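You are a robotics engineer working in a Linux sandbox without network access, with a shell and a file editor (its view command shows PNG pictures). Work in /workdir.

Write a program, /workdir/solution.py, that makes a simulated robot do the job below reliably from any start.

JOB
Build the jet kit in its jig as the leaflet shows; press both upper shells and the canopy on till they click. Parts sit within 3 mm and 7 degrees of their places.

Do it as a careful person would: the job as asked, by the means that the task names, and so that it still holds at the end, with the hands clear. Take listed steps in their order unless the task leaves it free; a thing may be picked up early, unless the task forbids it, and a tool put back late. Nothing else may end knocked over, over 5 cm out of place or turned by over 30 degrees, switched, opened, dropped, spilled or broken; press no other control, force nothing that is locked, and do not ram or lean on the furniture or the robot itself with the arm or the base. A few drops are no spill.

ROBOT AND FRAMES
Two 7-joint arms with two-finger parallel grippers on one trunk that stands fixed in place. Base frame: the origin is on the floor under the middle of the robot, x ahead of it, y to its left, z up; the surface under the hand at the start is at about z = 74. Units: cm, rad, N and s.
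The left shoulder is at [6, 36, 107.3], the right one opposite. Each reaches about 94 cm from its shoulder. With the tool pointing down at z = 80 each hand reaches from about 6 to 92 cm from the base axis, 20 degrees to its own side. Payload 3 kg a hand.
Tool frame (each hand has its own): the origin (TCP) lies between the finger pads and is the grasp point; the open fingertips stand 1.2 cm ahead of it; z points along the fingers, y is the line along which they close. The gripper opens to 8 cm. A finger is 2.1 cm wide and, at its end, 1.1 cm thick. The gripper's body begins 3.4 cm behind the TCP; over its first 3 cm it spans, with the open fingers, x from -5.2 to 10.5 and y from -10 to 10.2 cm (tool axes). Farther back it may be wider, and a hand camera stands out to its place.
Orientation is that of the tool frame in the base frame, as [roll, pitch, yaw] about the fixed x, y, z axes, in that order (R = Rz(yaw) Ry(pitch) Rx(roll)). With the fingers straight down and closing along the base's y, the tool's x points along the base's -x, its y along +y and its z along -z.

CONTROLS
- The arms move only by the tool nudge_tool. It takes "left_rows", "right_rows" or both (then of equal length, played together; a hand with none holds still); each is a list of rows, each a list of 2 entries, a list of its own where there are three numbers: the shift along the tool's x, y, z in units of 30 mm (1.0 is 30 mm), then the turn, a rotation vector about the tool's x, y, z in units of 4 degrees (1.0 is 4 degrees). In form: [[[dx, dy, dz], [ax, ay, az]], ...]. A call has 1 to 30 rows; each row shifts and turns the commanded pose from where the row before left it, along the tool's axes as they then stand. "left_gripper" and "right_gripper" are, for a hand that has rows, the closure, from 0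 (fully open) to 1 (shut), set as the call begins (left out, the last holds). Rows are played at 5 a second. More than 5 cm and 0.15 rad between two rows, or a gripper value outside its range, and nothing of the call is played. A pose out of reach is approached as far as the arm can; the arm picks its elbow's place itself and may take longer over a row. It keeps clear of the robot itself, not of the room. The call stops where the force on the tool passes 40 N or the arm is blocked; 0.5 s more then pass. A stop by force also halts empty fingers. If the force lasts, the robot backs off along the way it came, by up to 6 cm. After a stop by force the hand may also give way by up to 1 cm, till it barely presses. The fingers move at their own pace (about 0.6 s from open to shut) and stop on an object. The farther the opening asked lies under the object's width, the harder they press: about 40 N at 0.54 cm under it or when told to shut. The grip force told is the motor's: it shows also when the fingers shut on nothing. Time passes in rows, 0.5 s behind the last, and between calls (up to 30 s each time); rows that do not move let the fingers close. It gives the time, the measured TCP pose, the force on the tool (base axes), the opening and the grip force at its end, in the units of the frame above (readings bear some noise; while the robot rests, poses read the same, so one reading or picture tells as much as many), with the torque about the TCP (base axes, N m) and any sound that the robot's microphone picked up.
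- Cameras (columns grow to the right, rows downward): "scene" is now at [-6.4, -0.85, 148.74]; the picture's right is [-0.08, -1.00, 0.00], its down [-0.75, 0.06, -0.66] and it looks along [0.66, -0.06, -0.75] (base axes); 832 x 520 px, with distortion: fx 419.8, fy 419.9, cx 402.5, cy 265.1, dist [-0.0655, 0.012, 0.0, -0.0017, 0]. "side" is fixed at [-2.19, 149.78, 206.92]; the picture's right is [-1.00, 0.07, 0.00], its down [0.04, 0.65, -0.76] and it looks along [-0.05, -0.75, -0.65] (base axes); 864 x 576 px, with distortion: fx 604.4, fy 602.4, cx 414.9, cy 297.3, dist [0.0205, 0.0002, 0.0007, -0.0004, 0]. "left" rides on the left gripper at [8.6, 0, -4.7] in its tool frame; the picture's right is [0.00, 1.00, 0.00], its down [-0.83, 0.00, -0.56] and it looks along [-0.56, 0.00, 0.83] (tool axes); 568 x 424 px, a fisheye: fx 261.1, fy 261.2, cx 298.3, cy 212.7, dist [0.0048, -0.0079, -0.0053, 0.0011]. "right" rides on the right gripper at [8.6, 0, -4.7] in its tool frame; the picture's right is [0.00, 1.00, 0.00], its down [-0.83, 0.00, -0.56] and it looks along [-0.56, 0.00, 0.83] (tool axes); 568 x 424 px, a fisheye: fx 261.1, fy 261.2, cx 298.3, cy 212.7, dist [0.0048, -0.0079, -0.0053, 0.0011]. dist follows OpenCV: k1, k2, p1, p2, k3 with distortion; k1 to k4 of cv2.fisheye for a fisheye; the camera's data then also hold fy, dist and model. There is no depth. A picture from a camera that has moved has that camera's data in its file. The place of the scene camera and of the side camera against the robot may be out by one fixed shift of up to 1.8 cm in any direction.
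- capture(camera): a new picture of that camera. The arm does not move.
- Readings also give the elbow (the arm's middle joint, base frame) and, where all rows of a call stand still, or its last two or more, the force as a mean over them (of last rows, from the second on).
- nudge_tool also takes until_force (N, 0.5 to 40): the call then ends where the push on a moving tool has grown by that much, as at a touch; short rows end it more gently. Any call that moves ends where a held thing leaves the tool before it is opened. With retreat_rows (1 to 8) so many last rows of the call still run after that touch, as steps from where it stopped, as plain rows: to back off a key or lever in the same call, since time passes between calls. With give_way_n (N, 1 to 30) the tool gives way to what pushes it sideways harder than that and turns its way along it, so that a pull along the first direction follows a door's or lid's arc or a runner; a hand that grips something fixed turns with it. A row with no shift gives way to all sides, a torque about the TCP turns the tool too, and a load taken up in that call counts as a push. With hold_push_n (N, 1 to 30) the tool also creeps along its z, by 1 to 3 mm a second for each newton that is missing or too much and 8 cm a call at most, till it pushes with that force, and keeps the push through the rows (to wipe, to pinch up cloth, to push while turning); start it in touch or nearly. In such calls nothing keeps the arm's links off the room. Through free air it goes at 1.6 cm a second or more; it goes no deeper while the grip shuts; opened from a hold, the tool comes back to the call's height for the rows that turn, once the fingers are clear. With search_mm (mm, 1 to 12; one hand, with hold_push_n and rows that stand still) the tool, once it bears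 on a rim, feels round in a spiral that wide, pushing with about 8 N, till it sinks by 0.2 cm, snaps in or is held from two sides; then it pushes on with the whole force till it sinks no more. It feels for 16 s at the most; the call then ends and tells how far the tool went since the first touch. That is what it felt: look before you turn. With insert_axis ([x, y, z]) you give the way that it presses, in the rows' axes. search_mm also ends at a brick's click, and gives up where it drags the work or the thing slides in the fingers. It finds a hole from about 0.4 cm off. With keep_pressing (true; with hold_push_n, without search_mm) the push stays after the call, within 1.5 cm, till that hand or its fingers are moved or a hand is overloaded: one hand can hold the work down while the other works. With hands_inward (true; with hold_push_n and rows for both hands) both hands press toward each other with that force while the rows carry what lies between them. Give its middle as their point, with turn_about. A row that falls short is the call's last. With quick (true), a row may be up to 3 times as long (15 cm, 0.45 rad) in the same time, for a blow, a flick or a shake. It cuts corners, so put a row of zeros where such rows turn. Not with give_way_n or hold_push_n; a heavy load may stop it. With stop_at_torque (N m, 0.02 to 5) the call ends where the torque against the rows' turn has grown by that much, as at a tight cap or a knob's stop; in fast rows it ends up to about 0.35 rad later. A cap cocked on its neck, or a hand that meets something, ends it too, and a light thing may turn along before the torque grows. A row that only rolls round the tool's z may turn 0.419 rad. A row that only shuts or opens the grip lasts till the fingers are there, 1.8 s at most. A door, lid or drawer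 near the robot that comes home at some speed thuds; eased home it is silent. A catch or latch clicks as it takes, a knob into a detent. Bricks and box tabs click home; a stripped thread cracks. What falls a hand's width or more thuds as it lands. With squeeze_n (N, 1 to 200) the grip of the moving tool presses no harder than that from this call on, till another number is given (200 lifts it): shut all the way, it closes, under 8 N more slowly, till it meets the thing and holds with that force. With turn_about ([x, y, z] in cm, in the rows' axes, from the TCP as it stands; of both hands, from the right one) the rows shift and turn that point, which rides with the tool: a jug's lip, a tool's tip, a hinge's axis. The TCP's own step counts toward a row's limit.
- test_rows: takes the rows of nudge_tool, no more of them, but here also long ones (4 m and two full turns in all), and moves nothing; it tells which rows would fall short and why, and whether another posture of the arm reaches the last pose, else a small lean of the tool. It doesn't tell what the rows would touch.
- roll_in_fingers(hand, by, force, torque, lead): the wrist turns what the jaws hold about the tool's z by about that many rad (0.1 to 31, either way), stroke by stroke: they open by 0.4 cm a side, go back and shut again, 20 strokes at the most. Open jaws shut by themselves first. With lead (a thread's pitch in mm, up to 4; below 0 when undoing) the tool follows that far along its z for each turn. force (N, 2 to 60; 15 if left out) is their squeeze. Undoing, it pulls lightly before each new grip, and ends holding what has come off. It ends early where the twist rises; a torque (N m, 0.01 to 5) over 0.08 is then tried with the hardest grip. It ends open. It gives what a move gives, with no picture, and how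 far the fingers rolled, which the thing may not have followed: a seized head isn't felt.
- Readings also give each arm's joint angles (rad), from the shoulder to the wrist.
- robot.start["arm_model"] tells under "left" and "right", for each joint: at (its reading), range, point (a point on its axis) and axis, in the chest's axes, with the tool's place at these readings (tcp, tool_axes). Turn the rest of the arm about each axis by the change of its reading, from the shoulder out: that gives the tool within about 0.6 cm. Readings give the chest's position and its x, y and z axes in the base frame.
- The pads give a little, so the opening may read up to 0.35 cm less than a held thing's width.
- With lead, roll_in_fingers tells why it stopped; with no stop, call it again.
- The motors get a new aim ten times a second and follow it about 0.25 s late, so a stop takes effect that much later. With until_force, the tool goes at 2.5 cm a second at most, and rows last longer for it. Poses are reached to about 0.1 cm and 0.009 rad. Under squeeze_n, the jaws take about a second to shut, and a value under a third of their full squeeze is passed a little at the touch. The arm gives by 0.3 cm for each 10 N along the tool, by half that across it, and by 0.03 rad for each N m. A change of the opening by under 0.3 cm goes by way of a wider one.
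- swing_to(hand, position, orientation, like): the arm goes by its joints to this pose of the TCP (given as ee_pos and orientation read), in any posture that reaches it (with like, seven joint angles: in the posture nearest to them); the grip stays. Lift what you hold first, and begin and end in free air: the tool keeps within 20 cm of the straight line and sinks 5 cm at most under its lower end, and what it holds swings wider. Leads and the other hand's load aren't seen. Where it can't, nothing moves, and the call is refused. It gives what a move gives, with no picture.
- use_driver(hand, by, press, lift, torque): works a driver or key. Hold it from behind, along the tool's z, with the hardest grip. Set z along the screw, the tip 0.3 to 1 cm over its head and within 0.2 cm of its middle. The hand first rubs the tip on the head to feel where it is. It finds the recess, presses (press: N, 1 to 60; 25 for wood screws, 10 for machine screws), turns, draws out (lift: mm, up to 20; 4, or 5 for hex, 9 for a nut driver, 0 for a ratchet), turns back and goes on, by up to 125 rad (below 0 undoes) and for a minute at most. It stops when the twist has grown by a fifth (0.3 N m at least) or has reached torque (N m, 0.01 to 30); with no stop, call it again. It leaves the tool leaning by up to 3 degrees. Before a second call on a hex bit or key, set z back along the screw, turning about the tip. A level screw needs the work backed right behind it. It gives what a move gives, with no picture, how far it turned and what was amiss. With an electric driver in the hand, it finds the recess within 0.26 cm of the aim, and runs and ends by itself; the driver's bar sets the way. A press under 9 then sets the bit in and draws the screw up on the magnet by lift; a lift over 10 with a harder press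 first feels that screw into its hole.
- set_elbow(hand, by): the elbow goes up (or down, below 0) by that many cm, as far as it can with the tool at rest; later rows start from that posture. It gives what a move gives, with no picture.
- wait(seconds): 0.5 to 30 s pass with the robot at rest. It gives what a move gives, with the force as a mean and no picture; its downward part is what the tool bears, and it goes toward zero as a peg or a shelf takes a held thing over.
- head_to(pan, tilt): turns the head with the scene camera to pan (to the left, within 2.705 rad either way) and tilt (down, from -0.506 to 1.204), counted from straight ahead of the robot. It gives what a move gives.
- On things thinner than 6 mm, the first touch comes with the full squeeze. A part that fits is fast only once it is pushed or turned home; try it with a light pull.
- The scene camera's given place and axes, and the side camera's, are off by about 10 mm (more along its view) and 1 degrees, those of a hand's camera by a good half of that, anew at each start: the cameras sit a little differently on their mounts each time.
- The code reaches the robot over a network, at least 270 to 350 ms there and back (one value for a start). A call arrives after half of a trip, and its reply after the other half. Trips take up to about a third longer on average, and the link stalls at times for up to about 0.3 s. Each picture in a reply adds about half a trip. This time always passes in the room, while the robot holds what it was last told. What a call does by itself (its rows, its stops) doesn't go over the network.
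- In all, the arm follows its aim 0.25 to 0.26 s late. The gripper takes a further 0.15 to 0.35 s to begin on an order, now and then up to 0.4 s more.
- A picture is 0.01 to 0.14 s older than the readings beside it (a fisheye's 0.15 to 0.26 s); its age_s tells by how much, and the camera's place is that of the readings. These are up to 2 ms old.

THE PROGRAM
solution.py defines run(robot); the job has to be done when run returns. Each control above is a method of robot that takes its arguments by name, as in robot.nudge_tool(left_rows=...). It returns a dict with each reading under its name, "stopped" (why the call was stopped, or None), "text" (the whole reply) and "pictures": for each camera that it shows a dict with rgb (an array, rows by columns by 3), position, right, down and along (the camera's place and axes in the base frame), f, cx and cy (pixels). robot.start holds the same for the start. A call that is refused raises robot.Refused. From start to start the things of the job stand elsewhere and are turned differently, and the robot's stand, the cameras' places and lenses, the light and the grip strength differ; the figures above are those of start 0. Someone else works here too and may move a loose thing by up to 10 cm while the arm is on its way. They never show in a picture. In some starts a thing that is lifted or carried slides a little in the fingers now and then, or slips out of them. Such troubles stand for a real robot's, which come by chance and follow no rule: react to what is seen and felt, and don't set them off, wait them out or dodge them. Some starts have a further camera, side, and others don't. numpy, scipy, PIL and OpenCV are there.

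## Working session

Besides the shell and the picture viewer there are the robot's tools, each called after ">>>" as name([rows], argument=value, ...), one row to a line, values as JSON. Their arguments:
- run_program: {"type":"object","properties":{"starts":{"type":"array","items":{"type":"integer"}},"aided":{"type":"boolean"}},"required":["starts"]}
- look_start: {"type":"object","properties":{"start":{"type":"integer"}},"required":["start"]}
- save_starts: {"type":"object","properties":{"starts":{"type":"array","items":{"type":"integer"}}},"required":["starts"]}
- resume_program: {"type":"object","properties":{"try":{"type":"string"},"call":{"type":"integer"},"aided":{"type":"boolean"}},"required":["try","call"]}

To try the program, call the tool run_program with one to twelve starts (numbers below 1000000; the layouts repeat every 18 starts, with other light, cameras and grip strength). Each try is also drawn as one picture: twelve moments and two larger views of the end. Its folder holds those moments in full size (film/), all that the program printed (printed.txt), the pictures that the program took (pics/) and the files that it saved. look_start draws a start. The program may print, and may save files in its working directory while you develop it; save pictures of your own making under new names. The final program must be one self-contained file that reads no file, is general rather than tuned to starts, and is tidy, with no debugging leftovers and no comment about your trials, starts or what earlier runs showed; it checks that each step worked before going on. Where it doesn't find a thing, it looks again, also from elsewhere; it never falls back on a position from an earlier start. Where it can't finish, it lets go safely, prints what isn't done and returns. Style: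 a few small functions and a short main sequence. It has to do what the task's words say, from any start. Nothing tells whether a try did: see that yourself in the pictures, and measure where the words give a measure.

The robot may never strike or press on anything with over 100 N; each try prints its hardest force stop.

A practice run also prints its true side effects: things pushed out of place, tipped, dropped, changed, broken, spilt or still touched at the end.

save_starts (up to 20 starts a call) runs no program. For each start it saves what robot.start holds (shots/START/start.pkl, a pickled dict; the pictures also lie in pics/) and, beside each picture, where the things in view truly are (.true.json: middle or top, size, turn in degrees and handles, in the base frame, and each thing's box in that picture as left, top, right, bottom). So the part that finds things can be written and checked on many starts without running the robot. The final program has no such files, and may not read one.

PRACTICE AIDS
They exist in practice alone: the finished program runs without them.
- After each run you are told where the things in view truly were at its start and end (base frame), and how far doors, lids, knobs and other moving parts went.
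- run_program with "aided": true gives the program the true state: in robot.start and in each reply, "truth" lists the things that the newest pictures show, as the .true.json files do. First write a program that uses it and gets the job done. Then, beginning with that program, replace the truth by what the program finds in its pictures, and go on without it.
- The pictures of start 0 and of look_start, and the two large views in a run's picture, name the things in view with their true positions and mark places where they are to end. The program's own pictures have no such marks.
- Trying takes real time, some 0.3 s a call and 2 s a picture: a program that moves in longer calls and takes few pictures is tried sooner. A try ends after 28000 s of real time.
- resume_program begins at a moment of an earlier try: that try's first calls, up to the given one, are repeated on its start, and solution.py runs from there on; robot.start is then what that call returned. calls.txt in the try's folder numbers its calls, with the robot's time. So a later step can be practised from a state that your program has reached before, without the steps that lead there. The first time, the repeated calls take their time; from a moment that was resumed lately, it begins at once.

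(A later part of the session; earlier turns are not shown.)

```bash
cd /workdir; cat src/m_main.py
```

```text
# ---------------------------------------------------------------- making room

def move(bench, thing, plan):
    pick(bench, thing, plan)
    put_down(bench, plan.arm, plan.goal)


def shove(bench, thing):
    """Move a part that no grip can take with the shut fingers: push it from behind, or press on it and draw it along."""
    for way, tools, on_top in shoves(bench, thing):
        with suppress(NoRoom):
            arm, tool = bench.easiest([tool for tool in tools if all(norm((tool - old)[:3, 3]) > .8 for old in bench.shoved)], 0)
            bench.shoved.append(tool)
            note("shove", thing.kind, on_top, way, moved(inv(bench.mat), tool[:3, 3]))
            bench.travel(arm, shifted(tool, 4 * UP), opening=0)
            arm.home_in(shifted(tool, 3 * UP))
            touched = arm.feel(-(3 + 1.2 * on_top) * UP, 3, .2)
            if on_top and touched:
                arm.lean(-UP, 3, np.linspace(0, SHOVE, 17)[1:, None] * (way @ arm.tool[:3, :3]), until_force=7)
            elif not on_top and not touched:
                arm.feel(SHOVE * way, 5, .3)
            note("shoved", touched, (arm.tool - tool)[:3, 3], arm.force)
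            thing.where = shifted(thing.where, way * max(0, (arm.tool - tool)[:3, 3] @ way - .6))
            return arm.follow(between(arm.aim, shifted(arm.aim, 4 * UP - way * (not on_top)), 4))
    raise Trouble(f"no hand can get at the {thing.kind}")


def make_way(bench, thing, step):
    """Do something for a part that no hand can take to a good place: draw the mat nearer, or shove the part."""
    if can_pull(bench) and max(reach_to(bench, thing.centre), reach_to(bench, bench.place(step)[:3, 3])) > 72:
        pull_mat(bench)
    else:
        shove(bench, thing)


def set_aside(bench, thing):
    """Lay a part in an open place; False if it could only be helped on a little."""
    locate(bench, thing)
    step = next(step for step in LEAFLET if step.kind == thing.kind)
    if plan := interim_plan(bench, thing, thing.where, step):
        move(bench, thing, plan)
    else:
        make_way(bench, thing, step)
    return bool(plan)


def lying_under(bench, step):
    """The loose parts that lie under the place of a part that stands out from the hull."""
    outline = KDTree(moved(bench.place(step), SHAPES[step.kind].cloud)[:, :2])
    return [thing for thing in bench.loose() if thing.kind != step.kind and not bench.on_jet(thing.where, thing.shape)
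            and outline.query(thing.cloud[:, :2])[0].min() < .4 and thing.cloud[:, 2].max() > bench.mat[2, 3] + DECK - .5]


def jet_is_far(bench):
    """Whether the far wing would be beyond the reach of an upright hand."""
    step = next(step for step in LEAFLET if step.kind == "starboard wing")
    spot = moved(bench.place(step) @ pose(-np.array(step.way) * (step.depth + 1)), PINCHES[step.kind][0].middle)
    return reach_to(bench, spot) > 84.5


def reach_to(bench, point):
    return min(norm((point - arm.shoulder)[:2]) for arm in bench.arms)


def can_pull(bench):
    return not bench.pulled and not any(thing.step for thing in bench.parts if thing.kind == "spar")


def drag_mat(bench, arm, distance):
    """Slide the mat along its y axis with a hand that has a hold on it, and measure where it has got to."""
    begun = arm.tool
    arm.feel(bench.mat[:3, 1] * distance, 30, .5)
    bench.shift_mat(shifted(bench.mat, (arm.tool - begun)[:3, 3] * (1, 1, 0)))
    note("dragged", difference(begun, arm.tool), arm.force)


def pull_mat(bench):
    """Draw the mat nearer by the hull's empty spar socket, once the parts in its way lie on it."""
    swept = np.array([MAT_CORNERS[0] - (.5, MAT_PULL), (MAT_CORNERS[1, 0] + .5, MAT_CORNERS[0, 1] + MAT_PULL)])
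    for thing in bench.loose():
        if not bench.rides_on_mat(thing) and within(swept, moved(inv(bench.mat), thing.cloud)).any():
            locate(bench, thing)
            plan = interim_plan(bench, thing, thing.where, next(step for step in LEAFLET if step.kind == thing.kind))
            if not plan:
                raise Trouble(f"the {thing.kind} lies in the mat's way")
            move(bench, thing, plan)
    look_at_jet(bench, moved(bench.hull.where, SPAR_SOCKET), 13)
    arm = grasp_hull(bench, bench.hull.where, SPAR_SOCKET, SPAR_SOCKET_WIDTH)
    drag_mat(bench, arm, -MAT_PULL)
    release_hull(arm)
    look_at_jet(bench, moved(bench.hull.where, SPAR_SOCKET), 22)
    bench.pulled = norm((bench.mat - bench.table)[:3, 3]) > .7 * MAT_PULL


def push_mat_back(bench):
    """Slide the mat toward where it lay, with two fingertips against its near edge; True if it is there already."""
    distance = -moved(inv(bench.table), bench.mat[:3, 3])[1]
    if distance < 1:
        return True
    beside = (5, MAT_CORNERS[0, 1] - 2.2, FINGERTIP + .35 - MAT_THICKNESS)
    arm, tool = bench.easiest([bench.mat @ pose(beside, turn(x=5) @ turn(z=yaw) @ FINGERS_DOWN) for yaw in (-90, 90)], FULL_OPENING)
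    bench.travel(arm, shifted(tool, 6 * UP), opening=FULL_OPENING)
    if not arm.feel(-6 * UP, 4, .5) and arm.feel(2 * bench.mat[:3, 1], 3):
        drag_mat(bench, arm, distance)
    arm.glide(shifted(arm.aim, -1.5 * bench.mat[:3, 1]), 1)
    arm.glide(shifted(arm.aim, 7 * UP), 2)
    look_at_jet(bench, moved(bench.hull.where, SPAR_SOCKET), 24)
    return False


# ---------------------------------------------------------------- the job

def persist(bench, tries, action, *arguments):
    """Repeat an action till it reports success, and recover from each mishap; False if it never does."""
    for _ in range(tries):
        try:
            if action(bench, *arguments):
                return True
        except Lost:
            raise
        except (Trouble, ValueError, LookupError, bench.robot.Refused) as trouble:
            print(f"Trying again, as {trouble}.")
            recover(bench)
    return False


def take_up(bench, thing, step):
    """Get a part into a hand that can fit it, and give that hand's plan; None if the part could only be helped on a little."""
    if plan := fitting_plan(bench, thing, thing.where, step):
        note("plan", plan)
        pick(bench, thing, plan)
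    elif interim := interim_plan(bench, thing, thing.where, step):
        note("via", thing.kind, interim)
        move(bench, thing, interim)
    elif relay := relay_plans(bench, thing, step):
        note("relay", thing.kind, *relay)
        first, plan = relay
        pick(bench, thing, first)
        hand_over(bench, first.arm, plan)
    else:
        make_way(bench, thing, step)
    return plan


def attempt(bench, thing, step):
    """One move toward fitting a part; True once it is seen to sit in its place."""
    if bench.doubt is not None:
        point, bench.doubt = bench.doubt, None
        review(bench, point)
        if norm((point - bench.place(step)[:3, 3])[:2]) < 8:
            look_at_place(bench, step)
    press_latches(bench)
    if step.kind == "tailplane" and can_pull(bench) and jet_is_far(bench):
        pull_mat(bench)
    if not all(set_aside(bench, other) for other in lying_under(bench, step)):
        return False
    if step.host == "spar" and not (thing.where is not None and bench.on_jet(thing.where, thing.shape)):
        sight_spar(bench, step)
    locate(bench, thing)
    if is_home(bench, step, thing.where):
        return True
    if not (step.kind == "nozzle" and is_home(bench, step, thing.where, out=step.depth - .7)):
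        plan = take_up(bench, thing, step)
        if not plan:
            return False
        insert(bench, plan, step)
    if step.kind == "nozzle":
        push_nozzle(bench, thing)
        return inspect(bench, thing, step, out=.12)
    return inspect(bench, thing, step)


def fit(bench, step):
    """Fit the part of a step; of like parts, the one that lies nearest to its place."""
    if bench.is_done(step):
        return
    spare = [thing for thing in bench.parts if thing.kind == step.kind and not thing.step]
    thing = min(spare, key=lambda thing: np.inf if thing.where is None else norm(thing.centre - bench.place(step)[:3, 3]))
    if not persist(bench, 10, attempt, thing, step):
        raise Trouble(f"the {step.kind} could not be fitted")
    thing.step = step
    for arm in bench.arms:
        arm.mishaps.clear()


def audit(bench, steps):
    """Look over the jet and count the parts of some steps that no longer sit right as loose; True if all do."""
    pictures = [picture for x in (-6, 13) for picture in look_at_jet(bench, moved(bench.hull.where, (x, 0, 4)), 16)]
    shaken = [thing for thing in bench.parts
              if thing.step in steps and not thing.step.clicks and not seen_home(bench, thing, thing.step, pictures, .12)]
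    for thing in shaken:
        print(f"The {thing.kind} needs a closer look.")
        thing.step = None
    return not shaken


def build(bench, steps):
    for _ in range(2):
        for step in steps:
            fit(bench, step)
        persist(bench, 3, press_latches)
        if audit(bench, steps):
            return
    for step in steps:
        fit(bench, step)


def run(robot):
    bench = Bench(robot)
    try:
        if not persist(bench, 3, survey):
            raise Trouble("the bench could not be made out")
        build(bench, INSIDE)
        build(bench, OUTSIDE)
        print("The jet is built.")
    except Trouble as trouble:
        missing = [thing.kind for thing in bench.parts if not thing.step]
        print(f"Stopped, as {trouble}. Not fitted: {', '.join(missing) or 'nothing'}.")
    with suppress(Trouble):
        if not persist(bench, 5, push_mat_back):
            print("The mat is not quite back in its place.")
        for arm in bench.arms:
            bench.park(arm)
```

```bash
cd /workdir; cat src/j_plan.py src/k_act.py
```

```text
# ---------------------------------------------------------------- choosing grips and places

SHOVE = 5
STANDOFF = 18


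@dataclass
class Plan:
    """An arm and a grip that take a part from a start to a goal, and the shift from there to where its last stroke begins."""
    arm: Arm
    grip: Grip
    start: np.ndarray
    goal: np.ndarray
    stroke: np.ndarray
    cost: float = 0

    def stations(self):
        taken, left = self.start @ self.grip.tool, self.goal @ self.grip.tool
        return [taken, left, shifted(left, self.stroke), shifted(taken, 5 * UP), shifted(left, self.stroke + 3 * UP)]


def families(kind, start, goal):
    """The grips, in lists of like ones, with which the tool points down both at a start and at a goal."""
    for same, pinch, lean in itertools.product(symmetries(kind), PINCHES[kind], range(0, 360, 6)):
        downward = -np.array([(start @ same)[2, :3], goal[2, :3]]) @ pinch.axes(lean)[:, 2]
        if downward.min() > .45:
            for family in grips(kind, pinch, lean):
                yield start @ same, family, 4 * (1 - downward).sum()


def reachable_plans(bench, thing, start, goal, stroke):
    """The ways to take a thing from one pose to another in one grip that the arms can reach, the easiest first."""
    choices, plans = list(families(thing.kind, start, goal)), []
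    for arm in bench.arms if choices else ():
        stations = [Plan(arm, family[0], begin, goal, stroke).stations() for begin, family, _ in choices]
        strains = arm.postures(np.reshape(stations, (-1, 4, 4)))[1].reshape(len(choices), -1).max(1)
        plans += [Plan(arm, grip, begin, goal, stroke, strain + leaning + grip.cost)
                  for strain, (begin, family, leaning) in zip(strains, choices) if strain < np.inf for grip in family]
    return sorted(plans, key=lambda plan: plan.cost)


def clouds_round(bench, thing, *poses):
    """The obstacles round a thing in each pose; the nozzles stand so close that a finger on one may graze the other."""
    cloud = bench.obstacles(thing, *(other for other in bench.parts if other.step and other.kind == thing.kind == "nozzle"))
    offsets = [cloud - moved(where, PINCHES[thing.kind][0].middle) for where in poses]
    return [cloud[(norm(offset, axis=1) < 20) & (offset[:, 2] > -2.5 - norm(offset, axis=1) / 3)] for offset in offsets]


def is_workable(bench, plan, clouds, most=np.inf):
    """Add a cost for the lack of room round the hand at both ends of a plan; True if it fits and stays under a cost."""
    (taken, left, begun, *_), width = plan.stations(), plan.grip.width
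    for tool, cloud, play, least in ((left, clouds[1], 0, .08), (taken, clouds[0], LEAST_PLAY, .12), (begun, clouds[1], 0, .1),
                                     (left, clouds[1], LEAST_PLAY, 0)):
        room = bench.room(tool, hand_boxes(width, width + play), cloud, .6)
        plan.cost += .2 / (room + .05) - .2 / .65
        if room < least or plan.cost >= most:
            return False
    return np.isfinite(plan.arm.postures(plan.stations())[1]).all()


def best_plan(bench, thing, start, goal, stroke=UP):
    """The easiest way to take a thing from one pose to another in one grip, or None."""
    clouds, best, least = clouds_round(bench, thing, start, goal), None, np.inf
    for plan in reachable_plans(bench, thing, start, goal, stroke):
        if plan.cost < least and is_workable(bench, plan, clouds, least):
            best, least = plan, plan.cost
    return best


def last_stroke(bench, step):
    return -bench.place(step)[:3, :3] @ step.way * (step.depth + 1)


def fitting_plan(bench, thing, start, step):
    return best_plan(bench, thing, start, bench.place(step), last_stroke(bench, step))


def varied_plans(bench, thing, start, goal, stroke=UP):
    """Workable plans whose grips differ clearly."""
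    clouds, found = clouds_round(bench, thing, start, goal), {}
    for plan in reachable_plans(bench, thing, start, goal, stroke):
        key = (plan.arm, *(plan.grip.tool[:3] * (1, 1, 3, 1)).round().ravel())
        if key not in found and is_workable(bench, plan, clouds):
            found[key] = plan
    return list(found.values())


@cache
def clear_of(grip, other):
    """Whether a hand in one grip keeps clear of a hand in another grip of the same part."""
    own, others = (np.concatenate([finger_boxes(g.width, g.width + 2 * LEAST_PLAY), PALM + [[-.6], [.6]]]) for g in (grip, other))
    points = own[:, :1] + np.diff(own, axis=1) * lattice(*[np.linspace(0, 1, 5)] * 3).reshape(-1, 3)
    return distance_to(others, moved(inv(other.tool) @ grip.tool, points.reshape(-1, 3)), .4) > .3


def meeting_place(bench, thing, giver, taker):
    """A pose of a part in the air in which the arms of two plans both hold it with ease, or None."""
    spot, cloud = (min(bench.mat[0, 3], 58), 0, bench.mat[2, 3] + 17), bench.obstacles(thing)
    frames = np.array([pose(spot, turn(y=180 - lean, z=heading) @ turn(z=spin)) for lean in (45, 70, 90)
                       for heading in range(0, 360, 30) for spin in range(0, 360, 30)]) @ inv(giver.grip.tool)
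    costs = np.zeros(len(frames))
    for plan in (giver, taker):
        tools = frames @ plan.grip.tool
        inward = -tools[:, 1, 2] * np.sign(plan.arm.shoulder[1])
        costs += np.where((inward > .3) & (tools[:, 2, 2] < .15), tools[:, 2, 2] - inward, np.inf)
        for back in (0, STANDOFF):
            costs[costs < np.inf] += plan.arm.postures(tools[costs < np.inf] @ pose((0, 0, -back)))[1]
    return next((frames[i] for i in costs.argsort() if costs[i] < np.inf and all(
        bench.room(frames[i] @ plan.grip.tool, hand_boxes(0, FULL_OPENING), cloud, 3) > 2 for plan in (giver, taker))), None)


def relay_plans(bench, thing, step):
    """Plans for one hand to take a part up and for the other to take it over in the air and fit it, or None."""
    start, goal = thing.where, bench.place(step)
    givers = varied_plans(bench, thing, start, shifted(start, 8 * UP))
    takers = varied_plans(bench, thing, shifted(goal, 12 * UP), goal, last_stroke(bench, step)) if givers else []
    pairs = [(giver, taker) for giver in givers for taker in takers
             if giver.arm is not taker.arm and giver.grip.tool[:3, 2] @ taker.grip.tool[:3, 2] < .2]
    for giver, taker in sorted(pairs, key=lambda pair: pair[0].cost + pair[1].cost)[:6000]:
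        if clear_of(giver.grip, taker.grip) and clear_of(taker.grip, giver.grip):
            meeting = meeting_place(bench, thing, giver, taker)
            if meeting is not None:
                giver.goal = meeting
                return giver, taker
    return None


def room_map(bench, thing):
    """A function that tells how far points (in the mat's frame) are from other things and from the jet to be."""
    def cells(points):
        return tuple(np.moveaxis(np.clip((points[..., :2] + (80, 40)) / CELL, 0, np.subtract(free.shape, 1)).astype(int), -1, 0))
    taken = np.vstack([moved(bench.table, SURROUNDINGS), *(other.cloud for other in bench.known(thing)),
                       *(moved(bench.place(step), SHAPES[step.kind].cloud) for step in LEAFLET if "wing" not in step.kind)])
    free = np.ones((int(160 / CELL), int(80 / CELL)), np.uint8)
    free[cells(moved(inv(bench.mat), taken))] = 0
    room = cv2.distanceTransform(free, cv2.DIST_L2, 3) * CELL
    return lambda points: room[cells(points)]


def open_places(bench, thing, start, rest):
    """Clear places on the mat, or on the table to its left, where a part can lie in a rest; the handiest first."""
    room_at, now, found = room_map(bench, thing), inv(bench.mat) @ start, []
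    spots = lattice(np.arange(-53, 46), np.arange(-15, 16), [0]).reshape(-1, 3)
    spots[:, 2] = bench.ground(moved(bench.mat, spots)) - bench.mat[2, 3]
    spots = spots[spots[:, 2] > -2]
    rest = shifted(rest, -moved(rest, thing.shape.centre) * (1, 1, 0))
    corners, shadow = moved(rest, thing.shape.corners), moved(rest, thing.shape.cloud) * (1, 1, 0)
    shadow = shadow[np.unique((shadow / .6).round(), axis=0, return_index=True)[1]]
    heading = Rotation.from_matrix(now[:3, :3] @ rest[:3, :3].T).as_quat()
    bother = (norm(spots - moved(inv(bench.mat), (55, 0, 75)), axis=1) / 20 - spots[:, 2] / 2
              + norm(spots - moved(now, thing.shape.centre), axis=1) / 25)
    for yaw in range(-180, 180, 30):
        axes = turn(z=yaw + np.degrees(2 * np.arctan2(heading[2], heading[3])))
        on_mat = within(MAT_CORNERS, spots[:, None] + corners[corners[:, 2] < .2] @ axes.T, .6).all(1)
        beside = spots[:, 0] + (corners @ axes[0]).max() < MAT_CORNERS[0, 0] - 1.5
        least = room_at(spots[:, None] + shadow @ axes.T).min(1) * (on_mat | beside)
        costs = np.where(least > 1.1, 2 / np.clip(least, .1, 4) + abs(yaw) / 150 + bother, np.inf)
        for _ in range(4):
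            best = costs.argmin()
            found.append((costs[best], bench.mat @ pose(spots[best], axes) @ rest))
            costs[norm(spots - spots[best], axis=1) < 8] = np.inf
    return [where for cost, where in sorted(found, key=lambda entry: entry[0]) if cost < np.inf]


def interim_plan(bench, thing, start, step, moves=3):
    """The first of a few moves that leave a part in an open place so that it can be fitted from there, or None."""
    if not best_plan(bench, thing, start, start) or not fitting_plan(bench, thing, bench.place(step), step):
        return None
    upright, *others = rests(thing.kind)
    tries = [(upright, tilt) for tilt in ((0, 8, 16) if start[2, 2] < .7 else (0,)) if start[2, 2] > -.5]
    if start[2, 2] < .7 and moves > 1:
        tries += [(rest, 12) for rest in others if rest[2, 2] > start[2, 2] + .5]
        tries += [(max(others, key=lambda rest: rest[2, :3] @ start[2, :3]), 0)] * (moves == 3)
    for rest, tilt in tries:
        found, enough, sequels = [], 4 if rest is upright and moves == 3 else 1, 0
        for goal in open_places(bench, thing, start, rest)[:24]:
            plan = len(found) < enough and sequels < 8 and best_plan(bench, thing, start, tipped_back(thing, start, goal, tilt))
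            sequel = plan and (fitting_plan(bench, thing, goal, step) if rest is upright else
                               interim_plan(bench, thing, goal, step, moves - 1))
            sequels += bool(plan) and rest is not upright
            if sequel:
                plan.cost += sequel.cost + norm(goal[:3, 3] - start[:3, 3]) / 20
                found.append(plan)
        if found:
            return min(found, key=lambda plan: plan.cost)
    return None


def tipped_back(thing, start, goal, angle):
    """A resting pose tipped a little toward the way that the thing lies now, so that the hand has less far to turn."""
    axis = unit(np.cross(goal[:3, :3] @ start[2, :3], UP))
    tipped = pose(goal[:3, 3], Rotation.from_rotvec(np.radians(angle) * axis).as_matrix() @ goal[:3, :3])
    return shifted(tipped, UP * (moved(goal, thing.shape.corners)[:, 2].min() - moved(tipped, thing.shape.corners)[:, 2].min()))


def way_out(bench, thing):
    """The shift that takes a part from under whatever hangs over it, if anything does."""
    others, points = KDTree(bench.obstacles(thing)), thing.cloud
    for far, heading in itertools.product((0, 2, 4, 6), range(0, 360, 30)):
        aside = far * turn(z=heading)[:, 0]
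        path = np.vstack([np.linspace(aside / 5, aside, 5) + .5 * UP, aside + np.arange(1, 7, .5)[:, None] * UP])
        if all(others.query(points + shift, distance_upper_bound=.1)[0].min() > .1 for shift in path[0 if far else 6:]):
            return aside
    return np.zeros(3)


def way_to_go(bench, thing, cloud):
    """A function that tells, for a level shift of a part, how far it still has to slide round things to open ground."""
    shifts, points = lattice(np.arange(-20, 21), np.arange(-20, 21), [0])[:, :, 0], spread_out(thing.cloud, 150)
    low = cloud[(cloud[:, 2] > bench.ground(thing.centre) + .1) & (cloud[:, 2] < points[:, 2].max() + 1.5)]
    clearance = KDTree(low[:, :2]).query((shifts[:, :, None] + points)[..., :2], distance_upper_bound=2)[0]
    headroom = KDTree(cloud[cloud[:, 2] > bench.mat[2, 3] + 4, :2]).query((shifts + thing.centre)[..., :2])[0]
    off_mat = ~within(MAT_CORNERS, moved(inv(bench.mat), shifts + thing.centre), 2)
    costs = np.float32(3 * np.clip(11 - headroom, 0, None) + 20 * np.clip(1.8 - clearance.min(2), 0, None) + 12 * off_mat)
    for _ in range(30):
        costs = np.minimum(costs, cv2.erode(costs, np.ones((3, 3))) + np.float32(1 + 40 * (clearance < .25).mean(2)))
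    return lambda shift: costs[tuple((shift[:2] + 20).round().astype(int))]


def open_ways(bench, thing):
    """Level ways in which a part can slide; first those that meet least and lead best to open ground."""
    cloud, found = bench.obstacles(thing), []
    others, to_go = KDTree(cloud), way_to_go(bench, thing, cloud)
    for way in (turn(z=heading)[:, 0] for heading in range(0, 360, 20)):
        if within(TABLE_CORNERS, moved(inv(bench.table), thing.centre + SHOVE * way), 6):
            path = np.arange(.5, SHOVE + .1, .5)[:, None, None] * way + .35 * UP
            met = others.query(thing.cloud + path, distance_upper_bound=.2)[0] < .2
            found.append((met.sum() / 10 + to_go(SHOVE * way), way))
    return [way for _, way in sorted(found, key=lambda entry: entry[0])[:9]]


def shoves(bench, thing):
    """Ways to get a part onto open ground, or to tip one up that lies on its side, and tool poses behind it or on its top."""
    cloud, points, ways = bench.obstacles(thing), thing.cloud, open_ways(bench, thing)
    low, high = points[:, 2].min() + .2, max(points[:, 2].min() + .2, points[:, 2].max() - .8)
    on_side, offsets = abs(thing.where[2, 2]) < .5 and high > low + 1.5, points - thing.centre
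    tops = points[np.unique(offsets[:, :2] // .7, axis=0, return_index=True)[1]]
    tops[:, 2] = [points[norm((points - top)[:, :2], axis=1) < 1.55, 2].max() + .1 for top in tops]
    tops = spread_out(tops[norm((tops - thing.centre)[:, :2], axis=1).argsort()[:80]], 40 * (not on_side))

    def tools(spot, heading, way):
        poses = [pose(spot + FINGERTIP * UP, turn(z=heading + yaw) @ FINGERS_DOWN) for yaw in range(0, 360, 90)]
        return [tool for tool in poses
                if all(bench.room(shifted(tool, far * way), hand_boxes(0, 0), cloud, .3) > .1 for far in (0, SHOVE / 2, SHOVE))]

    for way in sorted(ways, key=lambda way: on_side * way @ thing.where[:3, 2]):
        behind = thing.centre + way * ((offsets[np.abs(offsets @ np.cross(UP, way)) < 1.9] @ way).min() - PAD_HALF_WIDTH - .7)
        for level in (high,) if on_side else (low, high):
            yield way, tools(np.r_[behind[:2], level], np.degrees(np.arctan2(way[1], way[0])), way), False
        for top in tops:
            yield way, tools(top, 0, way), True


# ---------------------------------------------------------------- handling parts

def widest_opening(bench, thing, tool, width, plays):
    """The widest of some openings for which the fingers have room."""
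    cloud = bench.obstacles(thing)
    rooms = [bench.room(tool, hand_boxes(width, width + play), cloud, .35) for play in plays]
    play = next((play for play, room in zip(plays, rooms) if room > max(rooms[-1] - .03, .02)), plays[-1])
    return min(width + play, FULL_OPENING)


def grasp(bench, thing, plan):
    """Bring the open fingers round a thing and close them on it."""
    arm, width, tool = plan.arm, plan.grip.width, plan.start @ plan.grip.tool
    opening = widest_opening(bench, thing, tool, width, (2, 1.5, 1.1, LEAST_PLAY))
    depth = FINGERTIP - moved(inv(tool), thing.cloud[norm(thing.cloud - tool[:3, 3], axis=1) < 4])[:, 2].min() + .5
    bench.travel(arm, tool @ pose((0, 0, -depth - 1.5)), opening=opening)
    close_on(bench, arm, thing, tool, width, depth)


def close_on(bench, arm, thing, tool, width, depth):
    """Feel the open fingers in to a pose from some way back, and close them; round a thin part they go right to the ground."""
    opening, tips = arm.gap, moved(tool, box_corners(finger_boxes(width, width)))
    arm.home_in(tool @ pose((0, 0, -depth)))
    if arm.feel(tool[:3, 2] * depth, 5, .3) and (tool - arm.tool)[:3, 3] @ tool[:3, 2] > .25:
        raise Trouble(f"the fingers met something on their way round the {thing.kind}")
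    if not arm.stopped:
        arm.home_in(tool)
        if thing.kind in THIN and (tips[..., 2] - bench.ground(tips)).min() < .45:
            arm.feel(-.7 * UP, 2, .06)
    arm.set_fingers(0, squeeze_n=SQUEEZE)
    note("gap", thing.kind, round(arm.gap - width, 2), arm.force, difference(tool, arm.tool))
    if not max(width - (1 if thing.kind == "canopy" else .5), .12) < arm.gap < width + .3:
        arm.set_fingers(opening)
        raise Trouble(f"the fingers did not close on the {thing.kind}")


def take_load(arm, thing, plan, start):
    """Note that a hand has closed on a part in some pose, which the pads have set straight between them."""
    error = difference(start @ plan.grip.tool, arm.tool) * (1, 0, 1, 0, 1, 0)
    arm.load, arm.held, arm.plan, arm.imprint = thing, inv(plan.grip.tool @ twist(error)), plan, None


def pick(bench, thing, plan):
    """Take a part up."""
    arm = plan.arm
    grasp(bench, thing, plan)
    take_load(arm, thing, plan, plan.start)
    seen = take_imprint(bench, arm)
    offset, aside = (plan.goal - plan.start)[:3, 3], way_out(bench, thing)
    strokes = [plan.stroke + offset] if norm(offset) < norm(plan.stroke) else [.5 * UP, aside] * bool(aside.any()) + [3 * UP]
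    if any(arm.feel(stroke, 10, .5) for stroke in strokes) or not still_holds(arm):
        raise Trouble(f"the {thing.kind} did not come up")
    if not (seen or take_imprint(bench, arm, 0)):
        raise Trouble(f"the {thing.kind} does not sit in the fingers as it should")


def hand_over(bench, giver, plan):
    """Pass the part that one hand holds to the other, in the grip of that one's plan."""
    thing, taker, back = giver.load, plan.arm, pose((0, 0, -STANDOFF))
    bench.travel(giver, giver.plan.goal @ inv(giver.held))
    track_held(giver, giver.picture())
    if not taker.swing(thing.where @ plan.grip.tool @ back):
        raise Trouble("the hands cannot meet")
    try:
        taker.glide(thing.where @ plan.grip.tool @ pose((0, 0, -7)), 2, opening=plan.grip.width + 2 * LEAST_PLAY)
        thing.where, support = refine(thing.shape, thing.where, [giver.picture(), taker.picture()], (.15, .15, .15, 3, 3, 3))
        note("meet", support, difference(giver.tool @ giver.held, thing.where))
        close_on(bench, taker, thing, thing.where @ plan.grip.tool, plan.grip.width, 5)
        take_load(taker, thing, plan, thing.where)
        giver.load, plan.start = None, plan.goal
    finally:
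        empty = taker if giver.load else giver
        empty.set_fingers(empty.gap + 2 * LEAST_PLAY * bool(taker.load))
        empty.follow(between(empty.aim, empty.aim @ back, 12))
        empty.swing(empty.parking)
    if not (still_holds(taker) and take_imprint(bench, taker, 0)):
        raise Trouble(f"the {thing.kind} was not handed over well")


def still_holds(arm):
    return arm.gap > max(arm.plan.grip.width - 1.1, .4 * arm.plan.grip.width)


def release(bench, arm):
    """Open the fingers as far as there is room, and draw the hand clear."""
    thing, width = arm.load, arm.gap
    thing.where, arm.load = arm.tool @ arm.held, None
    opening = widest_opening(bench, thing, arm.tool, width + .1, (1.4, .9, .6, .35))
    if opening < width + .5:
        arm.play([STILL] * 8, opening, give_way_n=1)
        arm.aim = arm.tool
    else:
        arm.set_fingers(opening)
    raised = shifted(arm.aim, 1.2 * UP)
    arm.follow(between(arm.aim, raised, 3) + between(raised, raised @ pose((0, 0, -3)), 3))


def put_down(bench, arm, goal):
    """Carry the held part to a pose, lower it till it touches, and let it go."""
    bench.travel(arm, shifted(goal, 1.8 * UP) @ inv(arm.held))
    arm.home_in(shifted(goal, .8 * UP) @ inv(arm.held))
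    if not arm.feel(-1.6 * UP, 2, .12):
        raise Trouble(f"the {arm.load.kind} found nothing to stand on")
    release(bench, arm)


def rub(arm, centre, way, size, heading, force=4):
    """Press along a way and rub in a loop beside a point, so that a part that stands on a rim slips in."""
    axis, off = way @ arm.tool[:3, :3], moved(inv(arm.tool), centre)
    first = Rotation.from_rotvec(heading * axis).apply(unit(np.cross(axis, (.6, .8, 0) if abs(axis[2]) > .5 else (0, 0, 1))))
    turns = np.linspace(0, np.pi, 11)[1:, None]
    arm.lean(way, force, off - axis * (off @ axis) + size * (np.sin(2 * turns) * first + np.sin(turns) * np.cross(axis, first)))


def ease_in(arm, step, place, size):
    """Feel the held part into its place; a shell or the canopy is pressed till it clicks. True once it is home."""
    way, goal, heard = place[:3, :3] @ step.way, place @ inv(arm.held), len(arm.sounds)
    stride, beyond = (.12, .5) if step.way[2] else (.06, .25)
    enough = .45 if step.kind == "nozzle" else min(.15, .45 * step.depth)

    def short():
        return (goal - arm.tool)[:3, 3] @ way

    def pushed_home():
        arm.feel(way * max(short() + beyond, stride), 3, stride)
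        note("touch", step.kind, difference(place, arm.tool @ arm.held), arm.force)
        if step.clicks and short() < .33 and "snap" not in arm.sounds[heard:]:
            arm.feel(way * .9, 12, .1)
            note("press", step.kind, difference(place, arm.tool @ arm.held), arm.force)
        if not still_holds(arm):
            raise Trouble(f"the {step.kind} slipped out of the fingers")
        return "snap" in arm.sounds[heard:] and short() < .33 if step.clicks else short() < enough

    def settled_home():
        arm.lean(way, 4, np.zeros((7, 3)), give_way_n=1)
        note("settle", difference(place, arm.tool @ arm.held), arm.force)
        return pushed_home()

    arm.home_in(shifted(goal, -way * (step.depth + .3)), arm.load.shape.radius)
    for count, heading in enumerate(np.radians((0, 180, 90, 270)) + 9 * size):
        if pushed_home() or settled_home():
            return True
        if step.way[2] or short() > step.depth - .8:
            rub(arm, goal[:3, 3], way, size + .03 * (count + 1), heading)
            note("rub", difference(place, arm.tool @ arm.held), arm.force)
    return pushed_home() or settled_home()


def insert(bench, plan, step):
    """Carry the held part to its place, put it in and let go."""
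    arm = plan.arm
    bench.travel(arm, shifted(plan.goal, plan.stroke + .5 * UP) @ inv(arm.held))
    for size in (.1, .2):
        track_held(arm, arm.picture())
        if ease_in(arm, step, bench.place(step), size):
            return release(bench, arm)
        arm.glide(shifted(arm.aim, unit(plan.stroke) * norm(plan.stroke + (plan.goal - arm.tool @ arm.held)[:3, 3])), .4)
    raise Trouble(f"the {step.kind} does not go in")


def push_nozzle(bench, nozzle):
    """Push a nozzle right onto its stub with the leading edge of the shut fingers."""
    axes = bench.hull.where[:3, :3]
    ahead, behind = -axes[:, 0], nozzle.where[:3, 3] + axes[:, 0] * (nozzle.shape.corners[:, 0].max() + .8)
    edge = pose((PAD_HALF_WIDTH, 0, FINGERTIP))
    arm, tool = bench.easiest([pose(behind, axes @ turn(y=lean) @ FINGERS_DOWN) @ inv(edge) for lean in (42, 48, 54)], 0)
    bench.travel(arm, tool, opening=0)
    arm.home_in(tool)
    arm.feel(2.2 * ahead, 3, .1)
    arm.lean(ahead, 3, np.zeros((6, 3)))
    note("pushed", difference(pose(tool[:3, 3], axes), pose(arm.tool[:3, 3], axes)), arm.force)
    arm.glide(shifted(arm.aim, -1.5 * ahead), .5)


def press(bench, thing, size):
    """Press a shell or the canopy down with shut fingers, rubbing in a loop of some size."""
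    above = thing.where @ pose(PRESS_POINTS[thing.kind]) @ pose((0, 0, FINGERTIP + 1))
    arm, tool = bench.easiest([above @ pose(axes=turn(z=yaw) @ FINGERS_DOWN) for yaw in range(0, 360, 90)], 0)
    bench.travel(arm, tool, opening=0)
    arm.home_in(tool)
    arm.feel(-1.6 * UP, 10, .08)
    note("pressed", thing.kind, difference(tool, arm.tool), bench.sounds)
    if size:
        rub(arm, tool[:3, 3], -UP, size, 0, 8)
    arm.glide(shifted(arm.aim, 3 * UP), 1)


def press_latches(bench):
    """Press the fitted shells and the canopy in turn till each pop that was heard is made good by a snap."""
    things = sorted((thing for thing in bench.parts if thing.step and thing.step.clicks), key=lambda thing: thing.kind == "canopy")
    for size, thing in itertools.product((0, .12, .25), things):
        if not bench.unlatched():
            return True
        press(bench, thing, size)
    if bench.unlatched():
        print("A shell or the canopy was not heard to click in again.")
        bench.sounds += ["snap"] * bench.unlatched()
    return True


def grasp_hull(bench, where, point, width):
    """Grip the hull from above at one of its points; gives the arm."""
    arm, tool = bench.easiest([where @ pose(point, turn(z=yaw) @ FINGERS_DOWN) for yaw in (0, 180)], width + LEAST_PLAY)
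    grasp(bench, bench.hull, Plan(arm, Grip(inv(where) @ tool, width, 0), where, where, UP))
    return arm


def release_hull(arm):
    arm.set_fingers(arm.gap + 1.5)
    arm.glide(shifted(arm.aim, 3.5 * UP), 1)


def reseat_hull(bench, where):
    """Take a hull that has ridden up on the jig by its nose and set it back in."""
    print("The hull has ridden up on the jig.")
    bench.carry_jet(where)
    arm = grasp_hull(bench, where, HULL_NOSE, HULL_NOSE_WIDTH)
    seated = bench.mat @ inv(where) @ arm.tool
    for target in (shifted(seated, UP * (arm.tool - seated)[2, 3]), seated):
        arm.glide(target, .15, until_force=6)
    release_hull(arm)
    bench.carry_jet(bench.mat)


def put_back(bench, arm):
    """Lay the held part down where it came from or, if that was on the jet, in an open place."""
    thing, start = arm.load, arm.plan.start
    places = open_places(bench, thing, arm.plan.goal, rests(thing.kind)[0]) if bench.on_jet(start, thing.shape) else [start]
    boxes, cloud = hand_boxes(arm.gap, arm.gap + .4), bench.obstacles(thing)
    tools = [place @ inv(arm.held) for place in places]
    put_down(bench, arm, next((place for place, tool, strain in zip(places, tools, arm.postures(tools)[1])
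                               if strain < np.inf and bench.room(tool, boxes, cloud, .3) > .05), start))


def recover(bench):
    """After a mishap: put back what a hand still holds, note where a lost part fell, and take the hands away."""
    for arm in bench.arms:
        arm.play([STILL] * 2)
        low = arm.tool[2, 3] < bench.mat[2, 3] + 12
        if low or arm.load:
            bench.doubt = arm.tool[:3, 3] * (1, 1, 0) + bench.mat[2, 3] * UP
            arm.mishaps.append(arm.tool)
        if arm.load and still_holds(arm):
            try:
                put_back(bench, arm)
            except Trouble as trouble:
                print(f"Letting go here: {trouble}.")
                arm.feel(-12 * UP, 3, .3)
        if arm.load:
            thing, arm.load = arm.load, None
            thing.where = arm.tool @ arm.held
            if norm((thing.where - arm.plan.start)[:2, 3]) < 1.5:
                thing.where = arm.plan.start
            elif not bench.on_jet(thing.where, thing.shape):
                thing.where = shifted(thing.where, UP * (bench.ground(thing.centre) - thing.cloud[:, 2].min()))
        if low:
            arm.set_fingers(min(arm.gap + .8, FULL_OPENING))
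            arm.glide(arm.aim @ pose((0, 0, -4)), 1)
        bench.park(arm)
```

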